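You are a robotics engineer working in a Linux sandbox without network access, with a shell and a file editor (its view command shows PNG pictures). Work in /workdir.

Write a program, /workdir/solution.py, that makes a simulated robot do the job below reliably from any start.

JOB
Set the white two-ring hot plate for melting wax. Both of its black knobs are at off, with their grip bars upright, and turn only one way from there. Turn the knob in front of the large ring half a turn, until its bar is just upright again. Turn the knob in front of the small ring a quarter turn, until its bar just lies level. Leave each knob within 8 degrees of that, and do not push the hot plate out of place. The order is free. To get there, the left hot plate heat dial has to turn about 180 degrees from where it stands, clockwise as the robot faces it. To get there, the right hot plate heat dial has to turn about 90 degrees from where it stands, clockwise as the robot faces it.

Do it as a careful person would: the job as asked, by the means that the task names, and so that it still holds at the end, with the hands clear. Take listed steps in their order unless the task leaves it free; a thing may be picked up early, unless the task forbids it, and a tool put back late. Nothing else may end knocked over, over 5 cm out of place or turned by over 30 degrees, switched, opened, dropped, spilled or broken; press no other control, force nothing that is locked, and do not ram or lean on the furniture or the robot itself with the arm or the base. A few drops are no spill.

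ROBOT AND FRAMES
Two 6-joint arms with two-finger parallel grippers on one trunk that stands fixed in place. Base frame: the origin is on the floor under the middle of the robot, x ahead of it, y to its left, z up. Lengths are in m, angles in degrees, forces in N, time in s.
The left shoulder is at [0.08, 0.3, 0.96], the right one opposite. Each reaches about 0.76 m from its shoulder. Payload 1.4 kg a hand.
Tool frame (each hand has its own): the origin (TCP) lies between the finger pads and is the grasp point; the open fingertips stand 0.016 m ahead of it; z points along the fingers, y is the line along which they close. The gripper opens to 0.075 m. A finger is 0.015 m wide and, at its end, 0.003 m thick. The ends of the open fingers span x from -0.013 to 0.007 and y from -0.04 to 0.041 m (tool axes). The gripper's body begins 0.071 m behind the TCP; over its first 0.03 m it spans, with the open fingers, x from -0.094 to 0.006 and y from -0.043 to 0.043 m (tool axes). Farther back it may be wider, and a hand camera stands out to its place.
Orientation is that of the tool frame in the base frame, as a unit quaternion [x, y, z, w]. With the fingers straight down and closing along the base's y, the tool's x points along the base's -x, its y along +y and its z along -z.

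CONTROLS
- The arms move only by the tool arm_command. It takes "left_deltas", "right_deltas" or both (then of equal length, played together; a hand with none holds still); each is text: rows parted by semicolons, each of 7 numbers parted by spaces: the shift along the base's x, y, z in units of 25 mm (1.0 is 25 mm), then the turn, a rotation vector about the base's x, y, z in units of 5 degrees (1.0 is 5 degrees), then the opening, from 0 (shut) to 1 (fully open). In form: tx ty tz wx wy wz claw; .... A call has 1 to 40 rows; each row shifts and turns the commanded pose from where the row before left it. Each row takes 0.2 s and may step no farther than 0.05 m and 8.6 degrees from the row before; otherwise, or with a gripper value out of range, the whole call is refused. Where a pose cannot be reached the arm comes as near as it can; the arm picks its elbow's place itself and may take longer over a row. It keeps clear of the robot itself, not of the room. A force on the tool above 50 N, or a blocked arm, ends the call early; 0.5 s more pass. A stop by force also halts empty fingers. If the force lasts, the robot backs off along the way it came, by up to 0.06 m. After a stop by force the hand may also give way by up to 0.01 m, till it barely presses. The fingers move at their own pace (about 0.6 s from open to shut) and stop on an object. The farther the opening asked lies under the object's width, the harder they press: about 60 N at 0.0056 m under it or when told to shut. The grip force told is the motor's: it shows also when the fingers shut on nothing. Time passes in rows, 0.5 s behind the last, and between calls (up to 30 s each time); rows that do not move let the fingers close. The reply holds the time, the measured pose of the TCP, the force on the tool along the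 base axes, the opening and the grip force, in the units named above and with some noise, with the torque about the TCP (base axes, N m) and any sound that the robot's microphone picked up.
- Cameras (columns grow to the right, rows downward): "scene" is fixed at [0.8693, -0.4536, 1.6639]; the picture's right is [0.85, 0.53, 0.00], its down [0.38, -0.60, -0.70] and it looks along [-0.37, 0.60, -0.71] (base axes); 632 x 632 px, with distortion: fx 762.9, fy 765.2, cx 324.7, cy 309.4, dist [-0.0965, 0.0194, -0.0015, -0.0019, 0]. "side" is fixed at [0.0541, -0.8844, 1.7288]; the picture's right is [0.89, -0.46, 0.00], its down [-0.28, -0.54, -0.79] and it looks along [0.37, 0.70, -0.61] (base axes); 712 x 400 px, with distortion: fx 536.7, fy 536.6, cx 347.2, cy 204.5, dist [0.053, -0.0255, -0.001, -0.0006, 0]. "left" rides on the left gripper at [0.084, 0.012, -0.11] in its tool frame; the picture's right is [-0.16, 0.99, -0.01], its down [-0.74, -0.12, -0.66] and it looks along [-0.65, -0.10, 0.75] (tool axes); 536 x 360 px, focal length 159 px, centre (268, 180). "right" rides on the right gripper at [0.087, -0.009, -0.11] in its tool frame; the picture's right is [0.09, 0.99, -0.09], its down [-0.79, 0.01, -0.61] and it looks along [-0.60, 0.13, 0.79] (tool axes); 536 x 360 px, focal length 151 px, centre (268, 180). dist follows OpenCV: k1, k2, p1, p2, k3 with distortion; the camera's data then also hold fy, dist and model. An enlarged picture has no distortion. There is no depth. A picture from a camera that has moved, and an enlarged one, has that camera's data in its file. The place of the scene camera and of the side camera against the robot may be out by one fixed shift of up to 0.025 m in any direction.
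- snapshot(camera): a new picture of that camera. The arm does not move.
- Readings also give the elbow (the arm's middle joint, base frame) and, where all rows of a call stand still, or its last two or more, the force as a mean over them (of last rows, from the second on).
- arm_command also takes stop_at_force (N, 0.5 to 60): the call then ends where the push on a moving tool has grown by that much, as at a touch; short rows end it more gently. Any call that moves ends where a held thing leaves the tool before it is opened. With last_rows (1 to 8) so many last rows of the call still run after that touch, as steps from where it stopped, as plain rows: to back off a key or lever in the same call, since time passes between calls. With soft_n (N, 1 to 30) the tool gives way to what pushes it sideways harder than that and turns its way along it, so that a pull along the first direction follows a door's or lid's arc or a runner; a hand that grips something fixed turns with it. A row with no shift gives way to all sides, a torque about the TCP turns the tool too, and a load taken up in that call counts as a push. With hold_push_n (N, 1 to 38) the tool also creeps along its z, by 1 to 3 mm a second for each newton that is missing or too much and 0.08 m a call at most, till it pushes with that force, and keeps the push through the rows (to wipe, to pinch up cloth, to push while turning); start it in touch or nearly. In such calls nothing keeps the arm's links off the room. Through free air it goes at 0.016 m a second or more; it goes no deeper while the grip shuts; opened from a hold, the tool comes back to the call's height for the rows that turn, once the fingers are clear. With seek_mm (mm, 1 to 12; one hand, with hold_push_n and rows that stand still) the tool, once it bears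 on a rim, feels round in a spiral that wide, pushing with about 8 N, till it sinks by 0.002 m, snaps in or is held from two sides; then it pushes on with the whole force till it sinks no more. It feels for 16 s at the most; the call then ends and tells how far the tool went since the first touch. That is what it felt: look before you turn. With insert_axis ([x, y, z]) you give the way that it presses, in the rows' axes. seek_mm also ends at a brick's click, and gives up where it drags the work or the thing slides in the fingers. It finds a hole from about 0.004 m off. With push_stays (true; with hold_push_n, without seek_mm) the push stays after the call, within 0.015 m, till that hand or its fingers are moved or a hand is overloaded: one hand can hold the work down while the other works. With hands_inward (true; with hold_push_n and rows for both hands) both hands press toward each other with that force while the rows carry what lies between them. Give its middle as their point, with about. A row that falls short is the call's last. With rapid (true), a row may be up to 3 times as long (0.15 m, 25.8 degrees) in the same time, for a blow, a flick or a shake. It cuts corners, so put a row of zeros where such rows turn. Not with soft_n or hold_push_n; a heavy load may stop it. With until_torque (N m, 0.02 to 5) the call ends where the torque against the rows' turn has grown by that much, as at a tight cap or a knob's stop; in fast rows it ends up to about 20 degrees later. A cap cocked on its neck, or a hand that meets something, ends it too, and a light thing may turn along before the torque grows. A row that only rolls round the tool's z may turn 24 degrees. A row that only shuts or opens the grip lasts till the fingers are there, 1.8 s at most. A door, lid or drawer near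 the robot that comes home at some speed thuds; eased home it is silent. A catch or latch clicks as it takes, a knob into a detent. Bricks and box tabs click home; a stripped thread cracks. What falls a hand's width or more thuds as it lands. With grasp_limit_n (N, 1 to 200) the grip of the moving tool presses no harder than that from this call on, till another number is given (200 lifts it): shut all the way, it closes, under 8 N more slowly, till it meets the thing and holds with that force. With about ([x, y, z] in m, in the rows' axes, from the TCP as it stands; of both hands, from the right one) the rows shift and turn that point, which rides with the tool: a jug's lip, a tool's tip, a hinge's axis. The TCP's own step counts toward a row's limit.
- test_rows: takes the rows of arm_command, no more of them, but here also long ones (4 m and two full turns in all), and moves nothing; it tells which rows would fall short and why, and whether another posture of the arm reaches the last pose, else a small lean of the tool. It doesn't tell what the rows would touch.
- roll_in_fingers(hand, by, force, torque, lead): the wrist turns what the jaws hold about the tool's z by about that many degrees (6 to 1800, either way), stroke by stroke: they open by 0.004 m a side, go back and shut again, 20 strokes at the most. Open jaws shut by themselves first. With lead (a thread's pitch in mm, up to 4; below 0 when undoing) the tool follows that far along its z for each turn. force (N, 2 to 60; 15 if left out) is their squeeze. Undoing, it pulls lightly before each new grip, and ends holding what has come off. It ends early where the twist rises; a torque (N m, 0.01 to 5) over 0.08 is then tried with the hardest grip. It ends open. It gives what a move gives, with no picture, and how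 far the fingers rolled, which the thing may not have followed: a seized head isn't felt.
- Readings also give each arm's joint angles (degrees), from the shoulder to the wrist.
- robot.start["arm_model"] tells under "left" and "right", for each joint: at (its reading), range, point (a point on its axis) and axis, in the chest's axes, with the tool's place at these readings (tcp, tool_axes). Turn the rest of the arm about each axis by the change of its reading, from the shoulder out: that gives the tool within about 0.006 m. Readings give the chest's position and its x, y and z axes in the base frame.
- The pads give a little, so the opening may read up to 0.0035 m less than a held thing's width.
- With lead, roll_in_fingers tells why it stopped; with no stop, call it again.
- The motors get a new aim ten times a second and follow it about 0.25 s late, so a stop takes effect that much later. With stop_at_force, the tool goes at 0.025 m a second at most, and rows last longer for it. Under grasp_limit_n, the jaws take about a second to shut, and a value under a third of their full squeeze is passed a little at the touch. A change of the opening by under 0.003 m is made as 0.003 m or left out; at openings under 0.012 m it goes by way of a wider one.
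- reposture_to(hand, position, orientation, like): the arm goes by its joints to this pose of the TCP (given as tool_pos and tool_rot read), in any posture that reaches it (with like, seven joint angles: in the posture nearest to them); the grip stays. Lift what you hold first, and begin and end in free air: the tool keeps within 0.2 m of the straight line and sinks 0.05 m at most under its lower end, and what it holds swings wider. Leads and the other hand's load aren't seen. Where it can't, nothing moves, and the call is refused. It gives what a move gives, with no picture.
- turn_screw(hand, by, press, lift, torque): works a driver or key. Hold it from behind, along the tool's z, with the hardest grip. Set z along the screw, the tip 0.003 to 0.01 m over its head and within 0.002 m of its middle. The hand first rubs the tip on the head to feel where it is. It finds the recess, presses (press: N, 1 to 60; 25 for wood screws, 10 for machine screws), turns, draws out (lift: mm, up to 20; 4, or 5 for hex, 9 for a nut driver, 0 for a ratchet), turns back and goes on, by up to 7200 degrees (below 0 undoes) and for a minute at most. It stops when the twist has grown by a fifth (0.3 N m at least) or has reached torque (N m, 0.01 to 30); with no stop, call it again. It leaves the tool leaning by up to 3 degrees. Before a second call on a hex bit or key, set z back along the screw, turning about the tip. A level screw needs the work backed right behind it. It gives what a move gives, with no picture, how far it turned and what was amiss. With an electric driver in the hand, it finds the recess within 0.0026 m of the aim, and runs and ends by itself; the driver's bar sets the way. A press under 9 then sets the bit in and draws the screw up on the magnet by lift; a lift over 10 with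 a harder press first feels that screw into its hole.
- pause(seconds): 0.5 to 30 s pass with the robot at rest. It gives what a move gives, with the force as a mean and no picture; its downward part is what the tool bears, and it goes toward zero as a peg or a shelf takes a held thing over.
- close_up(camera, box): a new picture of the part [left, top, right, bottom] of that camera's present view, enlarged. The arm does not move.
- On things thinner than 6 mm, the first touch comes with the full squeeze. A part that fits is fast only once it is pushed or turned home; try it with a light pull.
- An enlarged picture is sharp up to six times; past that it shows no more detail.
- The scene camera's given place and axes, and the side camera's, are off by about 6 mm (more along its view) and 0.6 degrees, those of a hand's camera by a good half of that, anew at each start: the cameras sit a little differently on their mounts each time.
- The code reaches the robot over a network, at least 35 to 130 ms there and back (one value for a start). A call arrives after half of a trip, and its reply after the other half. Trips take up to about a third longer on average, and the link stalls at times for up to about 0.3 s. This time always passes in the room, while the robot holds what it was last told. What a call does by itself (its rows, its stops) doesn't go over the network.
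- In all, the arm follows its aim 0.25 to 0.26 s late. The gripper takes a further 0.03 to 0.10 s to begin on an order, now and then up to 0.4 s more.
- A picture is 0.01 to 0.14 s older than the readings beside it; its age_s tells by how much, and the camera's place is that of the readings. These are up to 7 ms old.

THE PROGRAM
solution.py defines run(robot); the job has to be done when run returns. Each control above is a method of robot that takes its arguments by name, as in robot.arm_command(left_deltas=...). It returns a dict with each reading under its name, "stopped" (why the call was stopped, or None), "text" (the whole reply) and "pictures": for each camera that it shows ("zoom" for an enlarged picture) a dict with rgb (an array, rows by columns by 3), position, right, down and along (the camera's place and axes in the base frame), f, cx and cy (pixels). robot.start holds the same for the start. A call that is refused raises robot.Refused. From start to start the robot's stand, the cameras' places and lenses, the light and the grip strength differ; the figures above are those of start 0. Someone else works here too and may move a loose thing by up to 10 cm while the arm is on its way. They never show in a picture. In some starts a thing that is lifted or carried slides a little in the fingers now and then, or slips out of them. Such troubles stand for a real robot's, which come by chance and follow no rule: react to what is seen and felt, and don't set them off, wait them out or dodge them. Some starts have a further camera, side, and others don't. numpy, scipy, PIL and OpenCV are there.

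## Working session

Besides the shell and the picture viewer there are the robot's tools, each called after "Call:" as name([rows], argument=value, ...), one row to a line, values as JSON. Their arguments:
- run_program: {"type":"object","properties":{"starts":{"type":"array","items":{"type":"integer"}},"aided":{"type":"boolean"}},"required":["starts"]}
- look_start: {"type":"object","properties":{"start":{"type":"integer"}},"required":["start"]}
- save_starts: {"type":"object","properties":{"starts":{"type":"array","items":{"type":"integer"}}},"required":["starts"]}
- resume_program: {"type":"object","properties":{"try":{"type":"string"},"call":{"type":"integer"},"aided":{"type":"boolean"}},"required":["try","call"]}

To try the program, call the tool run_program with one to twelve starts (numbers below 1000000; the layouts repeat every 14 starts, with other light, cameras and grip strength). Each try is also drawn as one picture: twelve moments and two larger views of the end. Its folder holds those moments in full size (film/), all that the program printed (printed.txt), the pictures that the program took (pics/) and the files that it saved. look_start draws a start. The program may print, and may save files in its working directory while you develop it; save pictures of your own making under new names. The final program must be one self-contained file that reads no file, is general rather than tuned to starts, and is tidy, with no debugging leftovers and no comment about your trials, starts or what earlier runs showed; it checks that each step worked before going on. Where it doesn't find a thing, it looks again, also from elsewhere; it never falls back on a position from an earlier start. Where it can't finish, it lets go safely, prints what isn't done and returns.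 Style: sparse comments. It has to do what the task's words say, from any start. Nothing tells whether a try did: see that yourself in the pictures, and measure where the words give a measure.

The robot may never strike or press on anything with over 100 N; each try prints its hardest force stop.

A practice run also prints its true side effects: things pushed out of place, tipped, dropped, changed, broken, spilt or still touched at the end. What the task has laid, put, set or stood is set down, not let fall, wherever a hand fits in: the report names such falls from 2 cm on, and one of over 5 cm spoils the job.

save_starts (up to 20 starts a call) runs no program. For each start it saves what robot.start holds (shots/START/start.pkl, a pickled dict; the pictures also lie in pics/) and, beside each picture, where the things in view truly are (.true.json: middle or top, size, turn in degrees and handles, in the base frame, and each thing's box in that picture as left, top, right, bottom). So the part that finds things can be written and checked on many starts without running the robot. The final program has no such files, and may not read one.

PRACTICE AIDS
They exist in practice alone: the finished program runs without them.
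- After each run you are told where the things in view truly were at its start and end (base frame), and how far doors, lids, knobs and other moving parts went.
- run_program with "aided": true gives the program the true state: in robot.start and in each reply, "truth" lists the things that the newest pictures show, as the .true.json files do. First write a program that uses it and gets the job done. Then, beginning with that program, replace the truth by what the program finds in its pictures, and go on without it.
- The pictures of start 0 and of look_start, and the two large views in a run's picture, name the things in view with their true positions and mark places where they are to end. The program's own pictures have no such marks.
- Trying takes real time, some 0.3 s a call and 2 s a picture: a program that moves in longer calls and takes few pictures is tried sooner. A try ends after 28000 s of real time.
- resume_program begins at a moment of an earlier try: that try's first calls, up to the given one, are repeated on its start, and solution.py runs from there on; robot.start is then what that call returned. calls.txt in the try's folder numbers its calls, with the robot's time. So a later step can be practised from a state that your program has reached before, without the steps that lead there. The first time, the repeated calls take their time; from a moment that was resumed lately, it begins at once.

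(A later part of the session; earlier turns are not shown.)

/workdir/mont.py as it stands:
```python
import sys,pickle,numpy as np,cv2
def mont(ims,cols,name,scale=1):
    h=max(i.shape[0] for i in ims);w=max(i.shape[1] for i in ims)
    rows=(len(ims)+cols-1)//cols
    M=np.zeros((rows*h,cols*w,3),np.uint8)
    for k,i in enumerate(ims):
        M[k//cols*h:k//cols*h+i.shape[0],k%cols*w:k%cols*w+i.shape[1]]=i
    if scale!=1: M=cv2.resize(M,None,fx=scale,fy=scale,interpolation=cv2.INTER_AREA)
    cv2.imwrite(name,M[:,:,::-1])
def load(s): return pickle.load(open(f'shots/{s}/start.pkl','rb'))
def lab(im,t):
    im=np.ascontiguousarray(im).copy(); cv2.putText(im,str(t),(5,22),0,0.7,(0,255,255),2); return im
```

Call:
run_program(starts=[42,56,52,54,44,48], aided=true)

```text
start 42: the program ran to its end; ended at 279 s after 203 calls; force stops 0; side effects: none; picture: runs/012_start42/film.png
truly, at the start (base frame, m): left hot plate heat dial middle [0.756, 0.195, 0.955], turned to 210.0 degrees (shut 210.0, open 0.0); right hot plate heat dial middle [0.732, -0.033, 0.955], turned to 210.0 degrees (shut 210.0, open 0.0); trivet middle [0.499, -0.165, 0.92], turned -135.0 degrees; kettle base cord middle [0.578, 0.35, 0.942]; kettle base middle [0.563, 0.163, 0.923], turned -96.0 degrees; kettle base plug middle [0.588, 0.402, 1.061], turned -6.0 degrees; kettle middle [0.481, -0.612, 1.009], turned -96.0 degrees; kitchen scale tare button middle [0.667, -0.318, 0.93], slid to -0.0 (shut 0.0, open 0.002); kettle lid middle [0.485, -0.584, 1.11], turned to -0.0 degrees (shut 0.0, open 82.0); left glassware cupboard door middle [0.404, -0.334, 0.492], turned to 0.0 degrees (shut 0.0, open 94.0); top craft drawer unit drawer middle [0.649,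 0.106, 0.777], slid to 0.0 (shut 0.0, open 0.475); scallop shell middle [0.663, -0.513, 0.921], turned -92.0 degrees
truly, at the end (base frame, m): left hot plate heat dial middle [0.756, 0.195, 0.955], turned to 30.1 degrees (shut 210.0, open 0.0); right hot plate heat dial middle [0.732, -0.033, 0.955], turned to 119.3 degrees (shut 210.0, open 0.0); trivet middle [0.499, -0.165, 0.92], turned -135.0 degrees; kettle base plug middle [0.588, 0.402, 1.061], turned -6.0 degrees; kettle base middle [0.562, 0.163, 0.923], turned -96.0 degrees; kettle base cord middle [0.578, 0.35, 0.942]; wax pouring pitcher middle [0.875, -0.069, 1.06], turned -96.0 degrees; top craft drawer unit drawer middle [0.649, 0.106, 0.777], slid to 0.0 (shut 0.0, open 0.475); kitchen scale middle [0.758, -0.272, 0.92], turned -96.0 degrees; kitchen scale tare button middle [0.667, -0.318, 0.93], slid to -0.0 (shut 0.0, open 0.002); hot plate middle [0.884, 0.066, 0.954], turned -96.0 degrees; melting pan middle [0.984, 0.171, 1.053], turned -6.0 degrees; cube of soft wax middle [0.784, -0.406, 0.924]; small dish middle [0.783, -0.421, 0.92], turned -96.0 degrees; second craft drawer unit drawer middle [0.649, 0.106, 0.625], slid to 0.0 (shut 0.0, open 0.475)
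truly, parts that move: left hot plate heat dial turns from 210 (shut) to 0 (open) degrees: 210 at the start, 30.1 to 210 on the way, 30.1 at the end; right hot plate heat dial turns from 210 (shut) to 0 (open) degrees: 210 at the start, 119.3 to 210 on the way, 119.3 at the end; kitchen scale tare button slides from 0 (shut) to 2 (open) mm: -0 at the start, -0 to -0 on the way, -0 at the end; kettle lid turns from 0 (shut) to 82 (open) degrees: -0 at the start, -0 to -0 on the way, -0 at the end; left glassware cupboard door turns from 0 (shut) to 94 (open) degrees: 0 at the start, 0 to 0 on the way, 0 at the end; top craft drawer unit drawer slides from 0 (shut) to 475 (open) mm: 0 at the start, 0 to 0 on the way, 0 at the end; second craft drawer unit drawer slides from 0 (shut) to 475 (open) mm: 0 at the start, 0 to 0 on the way, 0 at the end; desk fan speed dial turns from 0 (shut) to 120 (open) degrees: 0 at the start, 0 to 0 on the way, 0 at the end
TROUBLE the left arm fell short (out of reach)
  NOFIT 17 (27, 23, 7, 3)
The left knob is turned by 179 degrees.
The right knob is turned by 91 degrees.

start 56: the program ran to its end; ended at 318 s after 256 calls; force stops 0; side effects: none; picture: runs/012_start56/film.png
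truly, at the start (base frame, m): left hot plate heat dial middle [0.756, 0.195, 0.955], turned to 210.0 degrees (shut 210.0, open 0.0); right hot plate heat dial middle [0.732, -0.033, 0.955], turned to 210.0 degrees (shut 210.0, open 0.0); trivet middle [0.499, -0.165, 0.92], turned -135.0 degrees; kettle base cord middle [0.578, 0.35, 0.942]; kettle base middle [0.563, 0.163, 0.923], turned -96.0 degrees; kettle base plug middle [0.588, 0.402, 1.061], turned -6.0 degrees; kettle middle [0.481, -0.612, 1.009], turned -96.0 degrees; kitchen scale tare button middle [0.667, -0.318, 0.93], slid to -0.0 (shut 0.0, open 0.002); kettle lid middle [0.485, -0.584, 1.11], turned to -0.0 degrees (shut 0.0, open 82.0); left glassware cupboard door middle [0.404, -0.334, 0.492], turned to 0.0 degrees (shut 0.0, open 94.0); top craft drawer unit drawer middle [0.649, 0.106, 0.777], slid to 0.0 (shut 0.0, open 0.475); cockle shell middle [0.649, -0.576, 0.923], turned -80.0 degrees
truly, at the end (base frame, m): left hot plate heat dial middle [0.756, 0.195, 0.955], turned to 30.3 degrees (shut 210.0, open 0.0); right hot plate heat dial middle [0.732, -0.033, 0.955], turned to 120.6 degrees (shut 210.0, open 0.0); trivet middle [0.499, -0.165, 0.92], turned -135.0 degrees; kettle base plug middle [0.588, 0.402, 1.061], turned -6.0 degrees; kettle base middle [0.562, 0.163, 0.923], turned -96.0 degrees; kettle base cord middle [0.578, 0.35, 0.942]; wax pouring pitcher middle [0.875, -0.069, 1.06], turned -96.0 degrees; top craft drawer unit drawer middle [0.649, 0.106, 0.777], slid to 0.0 (shut 0.0, open 0.475); kitchen scale middle [0.758, -0.272, 0.92], turned -96.0 degrees; kitchen scale tare button middle [0.667, -0.318, 0.93], slid to -0.0 (shut 0.0, open 0.002); hot plate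 middle [0.884, 0.066, 0.954], turned -96.0 degrees; melting pan middle [0.984, 0.171, 1.053], turned -6.0 degrees; cube of soft wax middle [0.784, -0.406, 0.924]; small dish middle [0.783, -0.421, 0.92], turned -96.0 degrees; second craft drawer unit drawer middle [0.649, 0.106, 0.625], slid to 0.0 (shut 0.0, open 0.475)
truly, parts that move: left hot plate heat dial turns from 210 (shut) to 0 (open) degrees: 210 at the start, 30.3 to 210 on the way, 30.3 at the end; right hot plate heat dial turns from 210 (shut) to 0 (open) degrees: 210 at the start, 120.6 to 210 on the way, 120.6 at the end; kitchen scale tare button slides from 0 (shut) to 2 (open) mm: -0 at the start, -0 to -0 on the way, -0 at the end; kettle lid turns from 0 (shut) to 82 (open) degrees: -0 at the start, -0 to -0 on the way, -0 at the end; left glassware cupboard door turns from 0 (shut) to 94 (open) degrees: 0 at the start, 0 to 0 on the way, 0 at the end; top craft drawer unit drawer slides from 0 (shut) to 475 (open) mm: 0 at the start, 0 to 0 on the way, 0 at the end; second craft drawer unit drawer slides from 0 (shut) to 475 (open) mm: 0 at the start, 0 to 0 on the way, 0 at the end; desk fan speed dial turns from 0 (shut) to 120 (open) degrees: 0 at the start, 0 to 0 on the way, 0 at the end
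TROUBLE the fingers could not be lined up with the knob
The left knob is turned by 179 degrees.
TROUBLE the knob is out of reach
The right knob is turned by 90 degrees.

start 52: the program ran to its end; ended at 157 s after 101 calls; force stops 0; side effects: none; picture: runs/012_start52/film.png
truly, at the start (base frame, m): left hot plate heat dial middle [0.699, 0.23, 0.959], turned to 210.0 degrees (shut 210.0, open 0.0); right hot plate heat dial middle [0.679, 0.001, 0.959], turned to 210.0 degrees (shut 210.0, open 0.0); kettle switch middle [0.34, -0.597, 0.937], turned to -0.0 degrees (shut 0.0, open 14.0); kettle middle [0.438, -0.582, 1.013], turned -95.0 degrees; kettle lid middle [0.441, -0.554, 1.114], turned to -0.0 degrees (shut 0.0, open 82.0); kettle base cord middle [0.518, 0.382, 0.946]; kettle base middle [0.507, 0.194, 0.927], turned -95.0 degrees; kettle base plug middle [0.528, 0.434, 1.065], turned -5.0 degrees; trivet middle [0.455, -0.04, 0.924], turned -152.0 degrees; cockle shell middle [0.601, -0.542, 0.926], turned -79.0 degrees; scallop shell middle [0.615, -0.477, 0.925], turned -91.0 degrees; top craft drawer unit drawer middle [0.594, 0.139, 0.781], slid to 0.0 (shut 0.0, open 0.475); kitchen scale tare button middle [0.606, -0.293, 0.934], slid to -0.0 (shut 0.0, open 0.002)
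truly, at the end (base frame, m): left hot plate heat dial middle [0.699, 0.23, 0.959], turned to 27.9 degrees (shut 210.0, open 0.0); right hot plate heat dial middle [0.679, 0.001, 0.959], turned to 120.0 degrees (shut 210.0, open 0.0); trivet middle [0.455, -0.04, 0.924], turned -152.0 degrees; kettle switch middle [0.34, -0.597, 0.937], turned to -0.0 degrees (shut 0.0, open 14.0); kettle base middle [0.507, 0.194, 0.927], turned -95.0 degrees; kettle middle [0.438, -0.582, 1.013], turned -95.0 degrees; kettle lid middle [0.441, -0.554, 1.114], turned to -0.0 degrees (shut 0.0, open 82.0); wax pouring pitcher middle [0.823, -0.033, 1.064], turned -95.0 degrees; top craft drawer unit drawer middle [0.594, 0.139, 0.781], slid to 0.0 (shut 0.0, open 0.475); kitchen scale middle [0.694, -0.241, 0.924], turned -92.0 degrees; hot plate middle [0.829, 0.103, 0.958], turned -95.0 degrees; kitchen scale tare button middle [0.606, -0.293, 0.934], slid to -0.0 (shut 0.0, open 0.002); melting pan middle [0.927, 0.209, 1.057], turned -5.0 degrees; cockle shell middle [0.601, -0.542, 0.926], turned -79.0 degrees; scallop shell middle [0.615, -0.477, 0.925], turned -91.0 degrees; kettle base cord middle [0.518, 0.382, 0.946]
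truly, parts that move: left hot plate heat dial turns from 210 (shut) to 0 (open) degrees: 210 at the start, 27.9 to 210 on the way, 27.9 at the end; right hot plate heat dial turns from 210 (shut) to 0 (open) degrees: 210 at the start, 120 to 210 on the way, 120 at the end; kettle switch turns from 0 (shut) to 14 (open) degrees: -0 at the start, -0 to -0 on the way, -0 at the end; kettle lid turns from 0 (shut) to 82 (open) degrees: -0 at the start, -0 to -0 on the way, -0 at the end; top craft drawer unit drawer slides from 0 (shut) to 475 (open) mm: 0 at the start, 0 to 0 on the way, 0 at the end; kitchen scale tare button slides from 0 (shut) to 2 (open) mm: -0 at the start, -0 to -0 on the way, -0 at the end; second craft drawer unit drawer slides from 0 (shut) to 475 (open) mm: 0 at the start, 0 to 0 on the way, 0 at the end; desk fan speed dial turns from 0 (shut) to 120 (open) degrees: 0 at the start, 0 to 0 on the way, 0 at the end
The left knob is turned by 182 degrees.
The right knob is turned by 91 degrees.

start 54: the program ran to its end; ended at 161 s after 102 calls; force stops 0; side effects: none; picture: runs/012_start54/film.png
truly, at the start (base frame, m): left hot plate heat dial middle [0.682, 0.25, 0.951], turned to 210.0 degrees (shut 210.0, open 0.0); right hot plate heat dial middle [0.678, 0.02, 0.951], turned to 210.0 degrees (shut 210.0, open 0.0); kettle base cord middle [0.492, 0.389, 0.938]; kettle base middle [0.493, 0.201, 0.919], turned -91.0 degrees; kettle switch middle [0.381, -0.6, 0.929], turned to -0.0 degrees (shut 0.0, open 14.0); kettle middle [0.478, -0.578, 1.005], turned -91.0 degrees; kettle base plug middle [0.497, 0.441, 1.057], turned -1.0 degrees; top craft drawer unit drawer middle [0.584, 0.152, 0.773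], slid to 0.0 (shut 0.0, open 0.475); kettle lid middle [0.479, -0.55, 1.106], turned to -0.0 degrees (shut 0.0, open 82.0); kitchen scale tare button middle [0.638, -0.27, 0.926], slid to -0.0 (shut 0.0, open 0.002); scallop shell middle [0.648, -0.459, 0.917], turned -87.0 degrees; cockle shell middle [0.638, -0.527, 0.918], turned -75.0 degrees; trivet middle [0.523, -0.062, 0.916], turned -80.0 degrees; whelk shell middle [0.638, -0.578, 0.921], turned 63.0 degrees; second craft drawer unit drawer middle [0.584, 0.152, 0.621], slid to 0.0 (shut 0.0, open 0.475); left glassware cupboard door middle [0.377, -0.308, 0.488], turned to 0.0 degrees (shut 0.0, open 94.0)
truly, at the end (base frame, m): left hot plate heat dial middle [0.682, 0.25, 0.951], turned to 28.8 degrees (shut 210.0, open 0.0); right hot plate heat dial middle [0.678, 0.02, 0.951], turned to 119.6 degrees (shut 210.0, open 0.0); trivet middle [0.523, -0.062, 0.916], turned -80.0 degrees; kettle base middle [0.493, 0.201, 0.919], turned -91.0 degrees; kettle switch middle [0.381, -0.6, 0.929], turned to -0.0 degrees (shut 0.0, open 14.0); wax pouring pitcher middle [0.824, -0.004, 1.056], turned -91.0 degrees; kettle middle [0.478, -0.578, 1.005], turned -91.0 degrees; top craft drawer unit drawer middle [0.584, 0.152, 0.773], slid to 0.0 (shut 0.0, open 0.475); hot plate middle [0.821, 0.132, 0.95], turned -91.0 degrees; kitchen scale middle [0.725, -0.216, 0.916], turned -91.0 degrees; kitchen scale tare button middle [0.638, -0.27, 0.926], slid to -0.0 (shut 0.0, open 0.002); kettle lid middle [0.479, -0.55, 1.106], turned to -0.0 degrees (shut 0.0, open 82.0); scallop shell middle [0.648, -0.459, 0.917], turned -87.0 degrees; cockle shell middle [0.638, -0.527, 0.918], turned -75.0 degrees; melting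 pan middle [0.911, 0.245, 1.049], turned -1.0 degrees; kettle base cord middle [0.492, 0.389, 0.938]
truly, parts that move: left hot plate heat dial turns from 210 (shut) to 0 (open) degrees: 210 at the start, 28.8 to 210 on the way, 28.8 at the end; right hot plate heat dial turns from 210 (shut) to 0 (open) degrees: 210 at the start, 119.6 to 210 on the way, 119.6 at the end; kettle switch turns from 0 (shut) to 14 (open) degrees: -0 at the start, -0 to -0 on the way, -0 at the end; top craft drawer unit drawer slides from 0 (shut) to 475 (open) mm: 0 at the start, 0 to 0 on the way, 0 at the end; kettle lid turns from 0 (shut) to 82 (open) degrees: -0 at the start, -0 to -0 on the way, -0 at the end; kitchen scale tare button slides from 0 (shut) to 2 (open) mm: -0 at the start, -0 to -0 on the way, -0 at the end; second craft drawer unit drawer slides from 0 (shut) to 475 (open) mm: 0 at the start, 0 to 0 on the way, 0 at the end; left glassware cupboard door turns from 0 (shut) to 94 (open) degrees: 0 at the start, 0 to 0 on the way, 0 at the end
The left knob is turned by 182 degrees.
The right knob is turned by 91 degrees.

start 44: the program ran to its end; ended at 133 s after 85 calls; force stops 0; side effects: none; picture: runs/012_start44/film.png
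truly, at the start (base frame, m): left hot plate heat dial middle [0.635, 0.296, 0.951], turned to 210.0 degrees (shut 210.0, open 0.0); right hot plate heat dial middle [0.651, 0.066, 0.951], turned to 210.0 degrees (shut 210.0, open 0.0); kettle base middle [0.451, 0.232, 0.919], turned -86.0 degrees; kettle base cord middle [0.434, 0.418, 0.939]; kettle base plug middle [0.435, 0.471, 1.058], turned 4.0 degrees; kettle switch middle [0.408, -0.577, 0.93], turned to -0.0 degrees (shut 0.0, open 14.0); kettle middle [0.503, -0.546, 1.006], turned -86.0 degrees; top craft drawer unit drawer middle [0.546, 0.19, 0.773], slid to 0.0 (shut 0.0, open 0.475); melting pan middle [0.864, 0.311, 1.049], turned 4.0 degrees; hot plate middle [0.784, 0.191, 0.95], turned -86.0 degrees; kettle lid middle [0.502, -0.518, 1.106], turned to -0.0 degrees (shut 0.0, open 82.0); trivet middle [0.496, -0.038, 0.917], turned -58.0 degrees; wax pouring pitcher middle [0.798, 0.056, 1.056], turned -86.0 degrees; cockle shell middle [0.659, -0.484, 0.918], turned -70.0 degrees; whelk shell middle [0.663, -0.531, 0.921], turned 68.0 degrees; kitchen scale tare button middle [0.66, -0.215, 0.927], slid to -0.0 (shut 0.0, open 0.002)
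truly, at the end (base frame, m): left hot plate heat dial middle [0.635, 0.296, 0.951], turned to 29.9 degrees (shut 210.0, open 0.0); right hot plate heat dial middle [0.651, 0.066, 0.951], turned to 121.9 degrees (shut 210.0, open 0.0); trivet middle [0.496, -0.038, 0.917], turned -58.0 degrees; kettle base middle [0.451, 0.232, 0.919], turned -86.0 degrees; kettle switch middle [0.408, -0.577, 0.93], turned to -0.0 degrees (shut 0.0, open 14.0); wax pouring pitcher middle [0.798, 0.056, 1.056], turned -86.0 degrees; kettle middle [0.503, -0.546, 1.006], turned -86.0 degrees; top craft drawer unit drawer middle [0.546, 0.19, 0.773], slid to 0.0 (shut 0.0, open 0.475); hot plate middle [0.784, 0.191, 0.95], turned -86.0 degrees; kitchen scale tare button middle [0.66, -0.215, 0.927], slid to -0.0 (shut 0.0, open 0.002); kettle lid middle [0.502, -0.518, 1.106], turned to -0.0 degrees (shut 0.0, open 82.0); kitchen scale middle [0.746, -0.16, 0.917], turned -90.0 degrees; scallop shell middle [0.662, -0.418, 0.917], turned -82.0 degrees; melting pan middle [0.864, 0.311, 1.049], turned 4.0 degrees; kettle base cord middle [0.434, 0.418, 0.939]; cockle shell middle [0.659, -0.484, 0.918], turned -70.0 degrees
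truly, parts that move: left hot plate heat dial turns from 210 (shut) to 0 (open) degrees: 210 at the start, 29.9 to 210 on the way, 29.9 at the end; right hot plate heat dial turns from 210 (shut) to 0 (open) degrees: 210 at the start, 121.9 to 210 on the way, 121.9 at the end; kettle switch turns from 0 (shut) to 14 (open) degrees: -0 at the start, -0 to -0 on the way, -0 at the end; top craft drawer unit drawer slides from 0 (shut) to 475 (open) mm: 0 at the start, 0 to 0 on the way, 0 at the end; kettle lid turns from 0 (shut) to 82 (open) degrees: -0 at the start, -0 to -0 on the way, -0 at the end; kitchen scale tare button slides from 0 (shut) to 2 (open) mm: -0 at the start, -0 to -0 on the way, -0 at the end; second craft drawer unit drawer slides from 0 (shut) to 475 (open) mm: 0 at the start, 0 to 0 on the way, 0 at the end; left glassware cupboard door turns from 0 (shut) to 94 (open) degrees: 0 at the start, 0 to 0 on the way, 0 at the end
The left knob is turned by 181 degrees.
The right knob is turned by 90 degrees.

start 48: the program ran to its end; ended at 154 s after 91 calls; force stops 0; side effects: none; picture: runs/012_start48/film.png
truly, at the start (base frame, m): left hot plate heat dial middle [0.653, 0.402, 0.95], turned to 210.0 degrees (shut 210.0, open 0.0); right hot plate heat dial middle [0.674, 0.173, 0.95], turned to 210.0 degrees (shut 210.0, open 0.0); kettle switch middle [0.449, -0.476, 0.929], turned to -0.0 degrees (shut 0.0, open 14.0); kettle base plug middle [0.448, 0.572, 1.057], turned 5.0 degrees; kettle base cord middle [0.448, 0.519, 0.938]; kettle base middle [0.47, 0.333, 0.918], turned -85.0 degrees; kettle middle [0.543, -0.443, 1.005], turned -85.0 degrees; kettle lid middle [0.541, -0.415, 1.106], turned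 to -0.0 degrees (shut 0.0, open 82.0); trivet middle [0.465, 0.016, 0.916], turned -139.0 degrees; scallop shell middle [0.697, -0.306, 0.916], turned -81.0 degrees; cockle shell middle [0.695, -0.374, 0.917], turned -69.0 degrees; kitchen scale tare button middle [0.667, -0.119, 0.926], slid to -0.0 (shut 0.0, open 0.002); whelk shell middle [0.701, -0.426, 0.921], turned 70.0 degrees; left glassware cupboard door middle [0.412, -0.186, 0.488], turned to 0.0 degrees (shut 0.0, open 94.0); top craft drawer unit drawer middle [0.566, 0.294, 0.773], slid to 0.0 (shut 0.0, open 0.475)
truly, at the end (base frame, m): left hot plate heat dial middle [0.653, 0.402, 0.95], turned to 210.0 degrees (shut 210.0, open 0.0); right hot plate heat dial middle [0.674, 0.173, 0.95], turned to 119.4 degrees (shut 210.0, open 0.0); kettle lid middle [0.541, -0.415, 1.106], turned to -0.0 degrees (shut 0.0, open 82.0); trivet middle [0.465, 0.016, 0.916], turned -139.0 degrees; kettle base middle [0.47, 0.333, 0.918], turned -85.0 degrees; kettle middle [0.543, -0.443, 1.005], turned -85.0 degrees; kettle switch middle [0.449, -0.476, 0.929], turned to -0.0 degrees (shut 0.0, open 14.0); wax pouring pitcher middle [0.822, 0.166, 1.055], turned -85.0 degrees; top craft drawer unit drawer middle [0.566, 0.294, 0.773], slid to 0.0 (shut 0.0, open 0.475); hot plate middle [0.804, 0.301, 0.949], turned -85.0 degrees; kitchen scale middle [0.748, -0.056, 0.916], turned -85.0 degrees; kitchen scale tare button middle [0.667, -0.119, 0.926], slid to -0.0 (shut 0.0, open 0.002); scallop shell middle [0.697, -0.306, 0.916], turned -81.0 degrees; cockle shell middle [0.695, -0.374, 0.917], turned -69.0 degrees; melting pan middle [0.881, 0.424, 1.048], turned 5.0 degrees; whelk shell middle [0.701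, -0.426, 0.921], turned 70.0 degrees
truly, parts that move: left hot plate heat dial turns from 210 (shut) to 0 (open) degrees: 210 at the start, 210 to 210 on the way, 210 at the end; right hot plate heat dial turns from 210 (shut) to 0 (open) degrees: 210 at the start, 29.1 to 210 on the way, 119.4 at the end; kettle switch turns from 0 (shut) to 14 (open) degrees: -0 at the start, -0 to -0 on the way, -0 at the end; kettle lid turns from 0 (shut) to 82 (open) degrees: -0 at the start, -0 to -0 on the way, -0 at the end; kitchen scale tare button slides from 0 (shut) to 2 (open) mm: -0 at the start, -0 to -0 on the way, -0 at the end; left glassware cupboard door turns from 0 (shut) to 94 (open) degrees: 0 at the start, 0 to 0 on the way, 0 at the end; top craft drawer unit drawer slides from 0 (shut) to 475 (open) mm: 0 at the start, 0 to 0 on the way, 0 at the end; second craft drawer unit drawer slides from 0 (shut) to 475 (open) mm: 0 at the start, 0 to 0 on the way, 0 at the end
The left knob is turned by 181 degrees.
TROUBLE the knob is out of reach
The right knob is turned by 91 degrees.
```

```bash
cd /workdir && f() { sed -E 's/([0-9]\.[0-9]{4})[0-9]+/\1/g' | cut -c1-${1:-150}; }; grep -E "^look|^plan|TROUBLE" runs/012_start48/log.txt | f; ls runs/012_start48/pics | head -20; echo; grep -E "^look|^plan|TROUBLE" runs/012_start56/log.txt | f; echo;  grep -E "^look|^plan|TROUBLE" runs/012_start42/log.txt | f; python - <<'E'
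import glob,cv2
from mont import *
F=sorted(glob.glob('runs/012_start48/pics/*.png'))
F=[f for f in F if not f.split('/')[-1].startswith('000')][:6]
mont([lab(cv2.imread(f)[:,:,::-1],f[-14:]) for f in F],3,'v/m1.png')
E
```

```text
look left [0.6823 0.4003 0.9695] None (13, 23, 6, 2)
look left [0.6844 0.1701 0.9752] (array([0.6969, 0.1664, 0.9729]), 1.2055) (22, 23, 31, 7)
plan left Plan(merit=0.0158, tilt=29, first=0, last=65, back=0.025)
plan left Plan(merit=0.0198, tilt=31, first=-25, last=40, back=0.025)
plan left Plan(merit=0.0198, tilt=30, first=-5, last=60, back=0.025)
look right [0.6531 0.1524 0.9628] (array([0.6792, 0.1664, 0.9513]), 182.7350) (18, 23, 0, 4)
plan right Plan(merit=0, tilt=0, first=0, last=0, back=0)
TROUBLE the knob is out of reach
look right [0.6851 0.1711 0.9801] (array([0.6984, 0.1665, 0.975 ]), 179.7637) (24, 19, 31, 7)
plan left Plan(merit=0.0198, tilt=32, first=-60, last=5, back=0.025)
plan left Plan(merit=0.0198, tilt=33, first=-40, last=25, back=0.025)
plan left Plan(merit=0.0198, tilt=32, first=-50, last=15, back=0.025)
000_left.json
000_left.png
000_right.json
000_right.png
000_scene.json
000_scene.png
000_side.json
000_side.png
002_left.json
002_left.png
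003_zoom.json
003_zoom.png
004_zoom.json
004_zoom.png
005_zoom.json
005_zoom.png
008_zoom.json
008_zoom.png
010_zoom.json
010_zoom.png

look left [0.7467 0.1938 0.934 ] (array([0.7609, 0.1909, 0.9311]), -3.8400) (37, 15, 31, 0)
plan left Plan(merit=0.0019, tilt=20, first=45, last=80, back=0.01)
plan left Plan(merit=0.0022, tilt=21, first=45, last=80, back=0.01)
plan left Plan(merit=0.0018, tilt=20, first=45, last=80, back=0.01)
TROUBLE the fingers could not be lined up with the knob
look left [0.7468 0.1991 0.9352] (array([0.7205, 0.2002, 0.9474]), 35.4075) (18, 23, 31, 0)
plan left Plan(merit=0.0198, tilt=32, first=-25, last=40, back=0.025)
plan left Plan(merit=0.0017, tilt=20, first=50, last=80, back=0.01)
plan left Plan(merit=0.0017, tilt=20, first=50, last=80, back=0.01)
look right [ 0.7683 -0.0308  0.9217] None (31, 14, 31, 0)
look right [0.4857 0.0358 1.0738] None (11, 0, 0, 0)
look right [ 0.6765 -0.3198  1.0096] None (8, 5, 3, 0)
look right [ 0.7779 -0.0221  0.9209] None (23, 10, 31, 6)
look right [ 0.7302 -0.3673  0.9981] None (23, 10, 31, 6)
look right [ 0.6145 -0.1071  1.0353] None (10, 0, 1, 0)
look right [ 0.7623 -0.0304  0.9242] (array([ 0.7414, -0.0267,  0.9335]), -4.7188) (27, 19, 31, 0)
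plan left Plan(merit=0, tilt=0, first=0, last=0, back=0)
TROUBLE the knob is out of reach
look right [ 0.7602 -0.0267  0.9303] (array([ 0.7402, -0.0262,  0.939 ]), -0.6098) (31, 23, 31, 8)
plan right Plan(merit=0.0051, tilt=31, first=50, last=80, back=0.01)
plan right Plan(merit=0.0056, tilt=32, first=50, last=80, back=0.01)
plan right Plan(merit=0.0046, tilt=30, first=50, last=80, back=0.01)

look left [0.7416 0.1955 0.9282] (array([0.762 , 0.1916, 0.923 ]), -2.8199) (26, 15, 31, 0)
plan left Plan(merit=0.0022, tilt=21, first=45, last=80, back=0.01)
plan left Plan(merit=0.0022, tilt=21, first=45, last=80, back=0.01)
TROUBLE the left arm fell short (out of reach)
look left [0.749  0.1968 0.9252] None (37, 11, 31, 2)
look left [0.4942 0.3401 1.053 ] None (8, 5, 1, 0)
look left [0.5725 0.2114 0.9866] None (10, 2, 0, 0)
look left [0.7515 0.1947 0.9278] (array([0.7666, 0.1931, 0.9246]), 0.6520) (26, 16, 31, 8)
plan left Plan(merit=0.0029, tilt=22, first=40, last=80, back=0.01)
plan left Plan(merit=0.0022, tilt=21, first=45, last=80, back=0.01)
plan left Plan(merit=0.0015, tilt=19, first=50, last=80, back=0.01)
look right [ 0.7603 -0.0221  0.9287] (array([ 0.7367, -0.0224,  0.9391]), -0.8340) (28, 23, 31, 8)
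plan right Plan(merit=0.0051, tilt=31, first=50, last=80, back=0.01)
plan right Plan(merit=0.0051, tilt=31, first=50, last=80, back=0.01)
plan right Plan(merit=0.0045, tilt=30, first=50, last=80, back=0.01)
```

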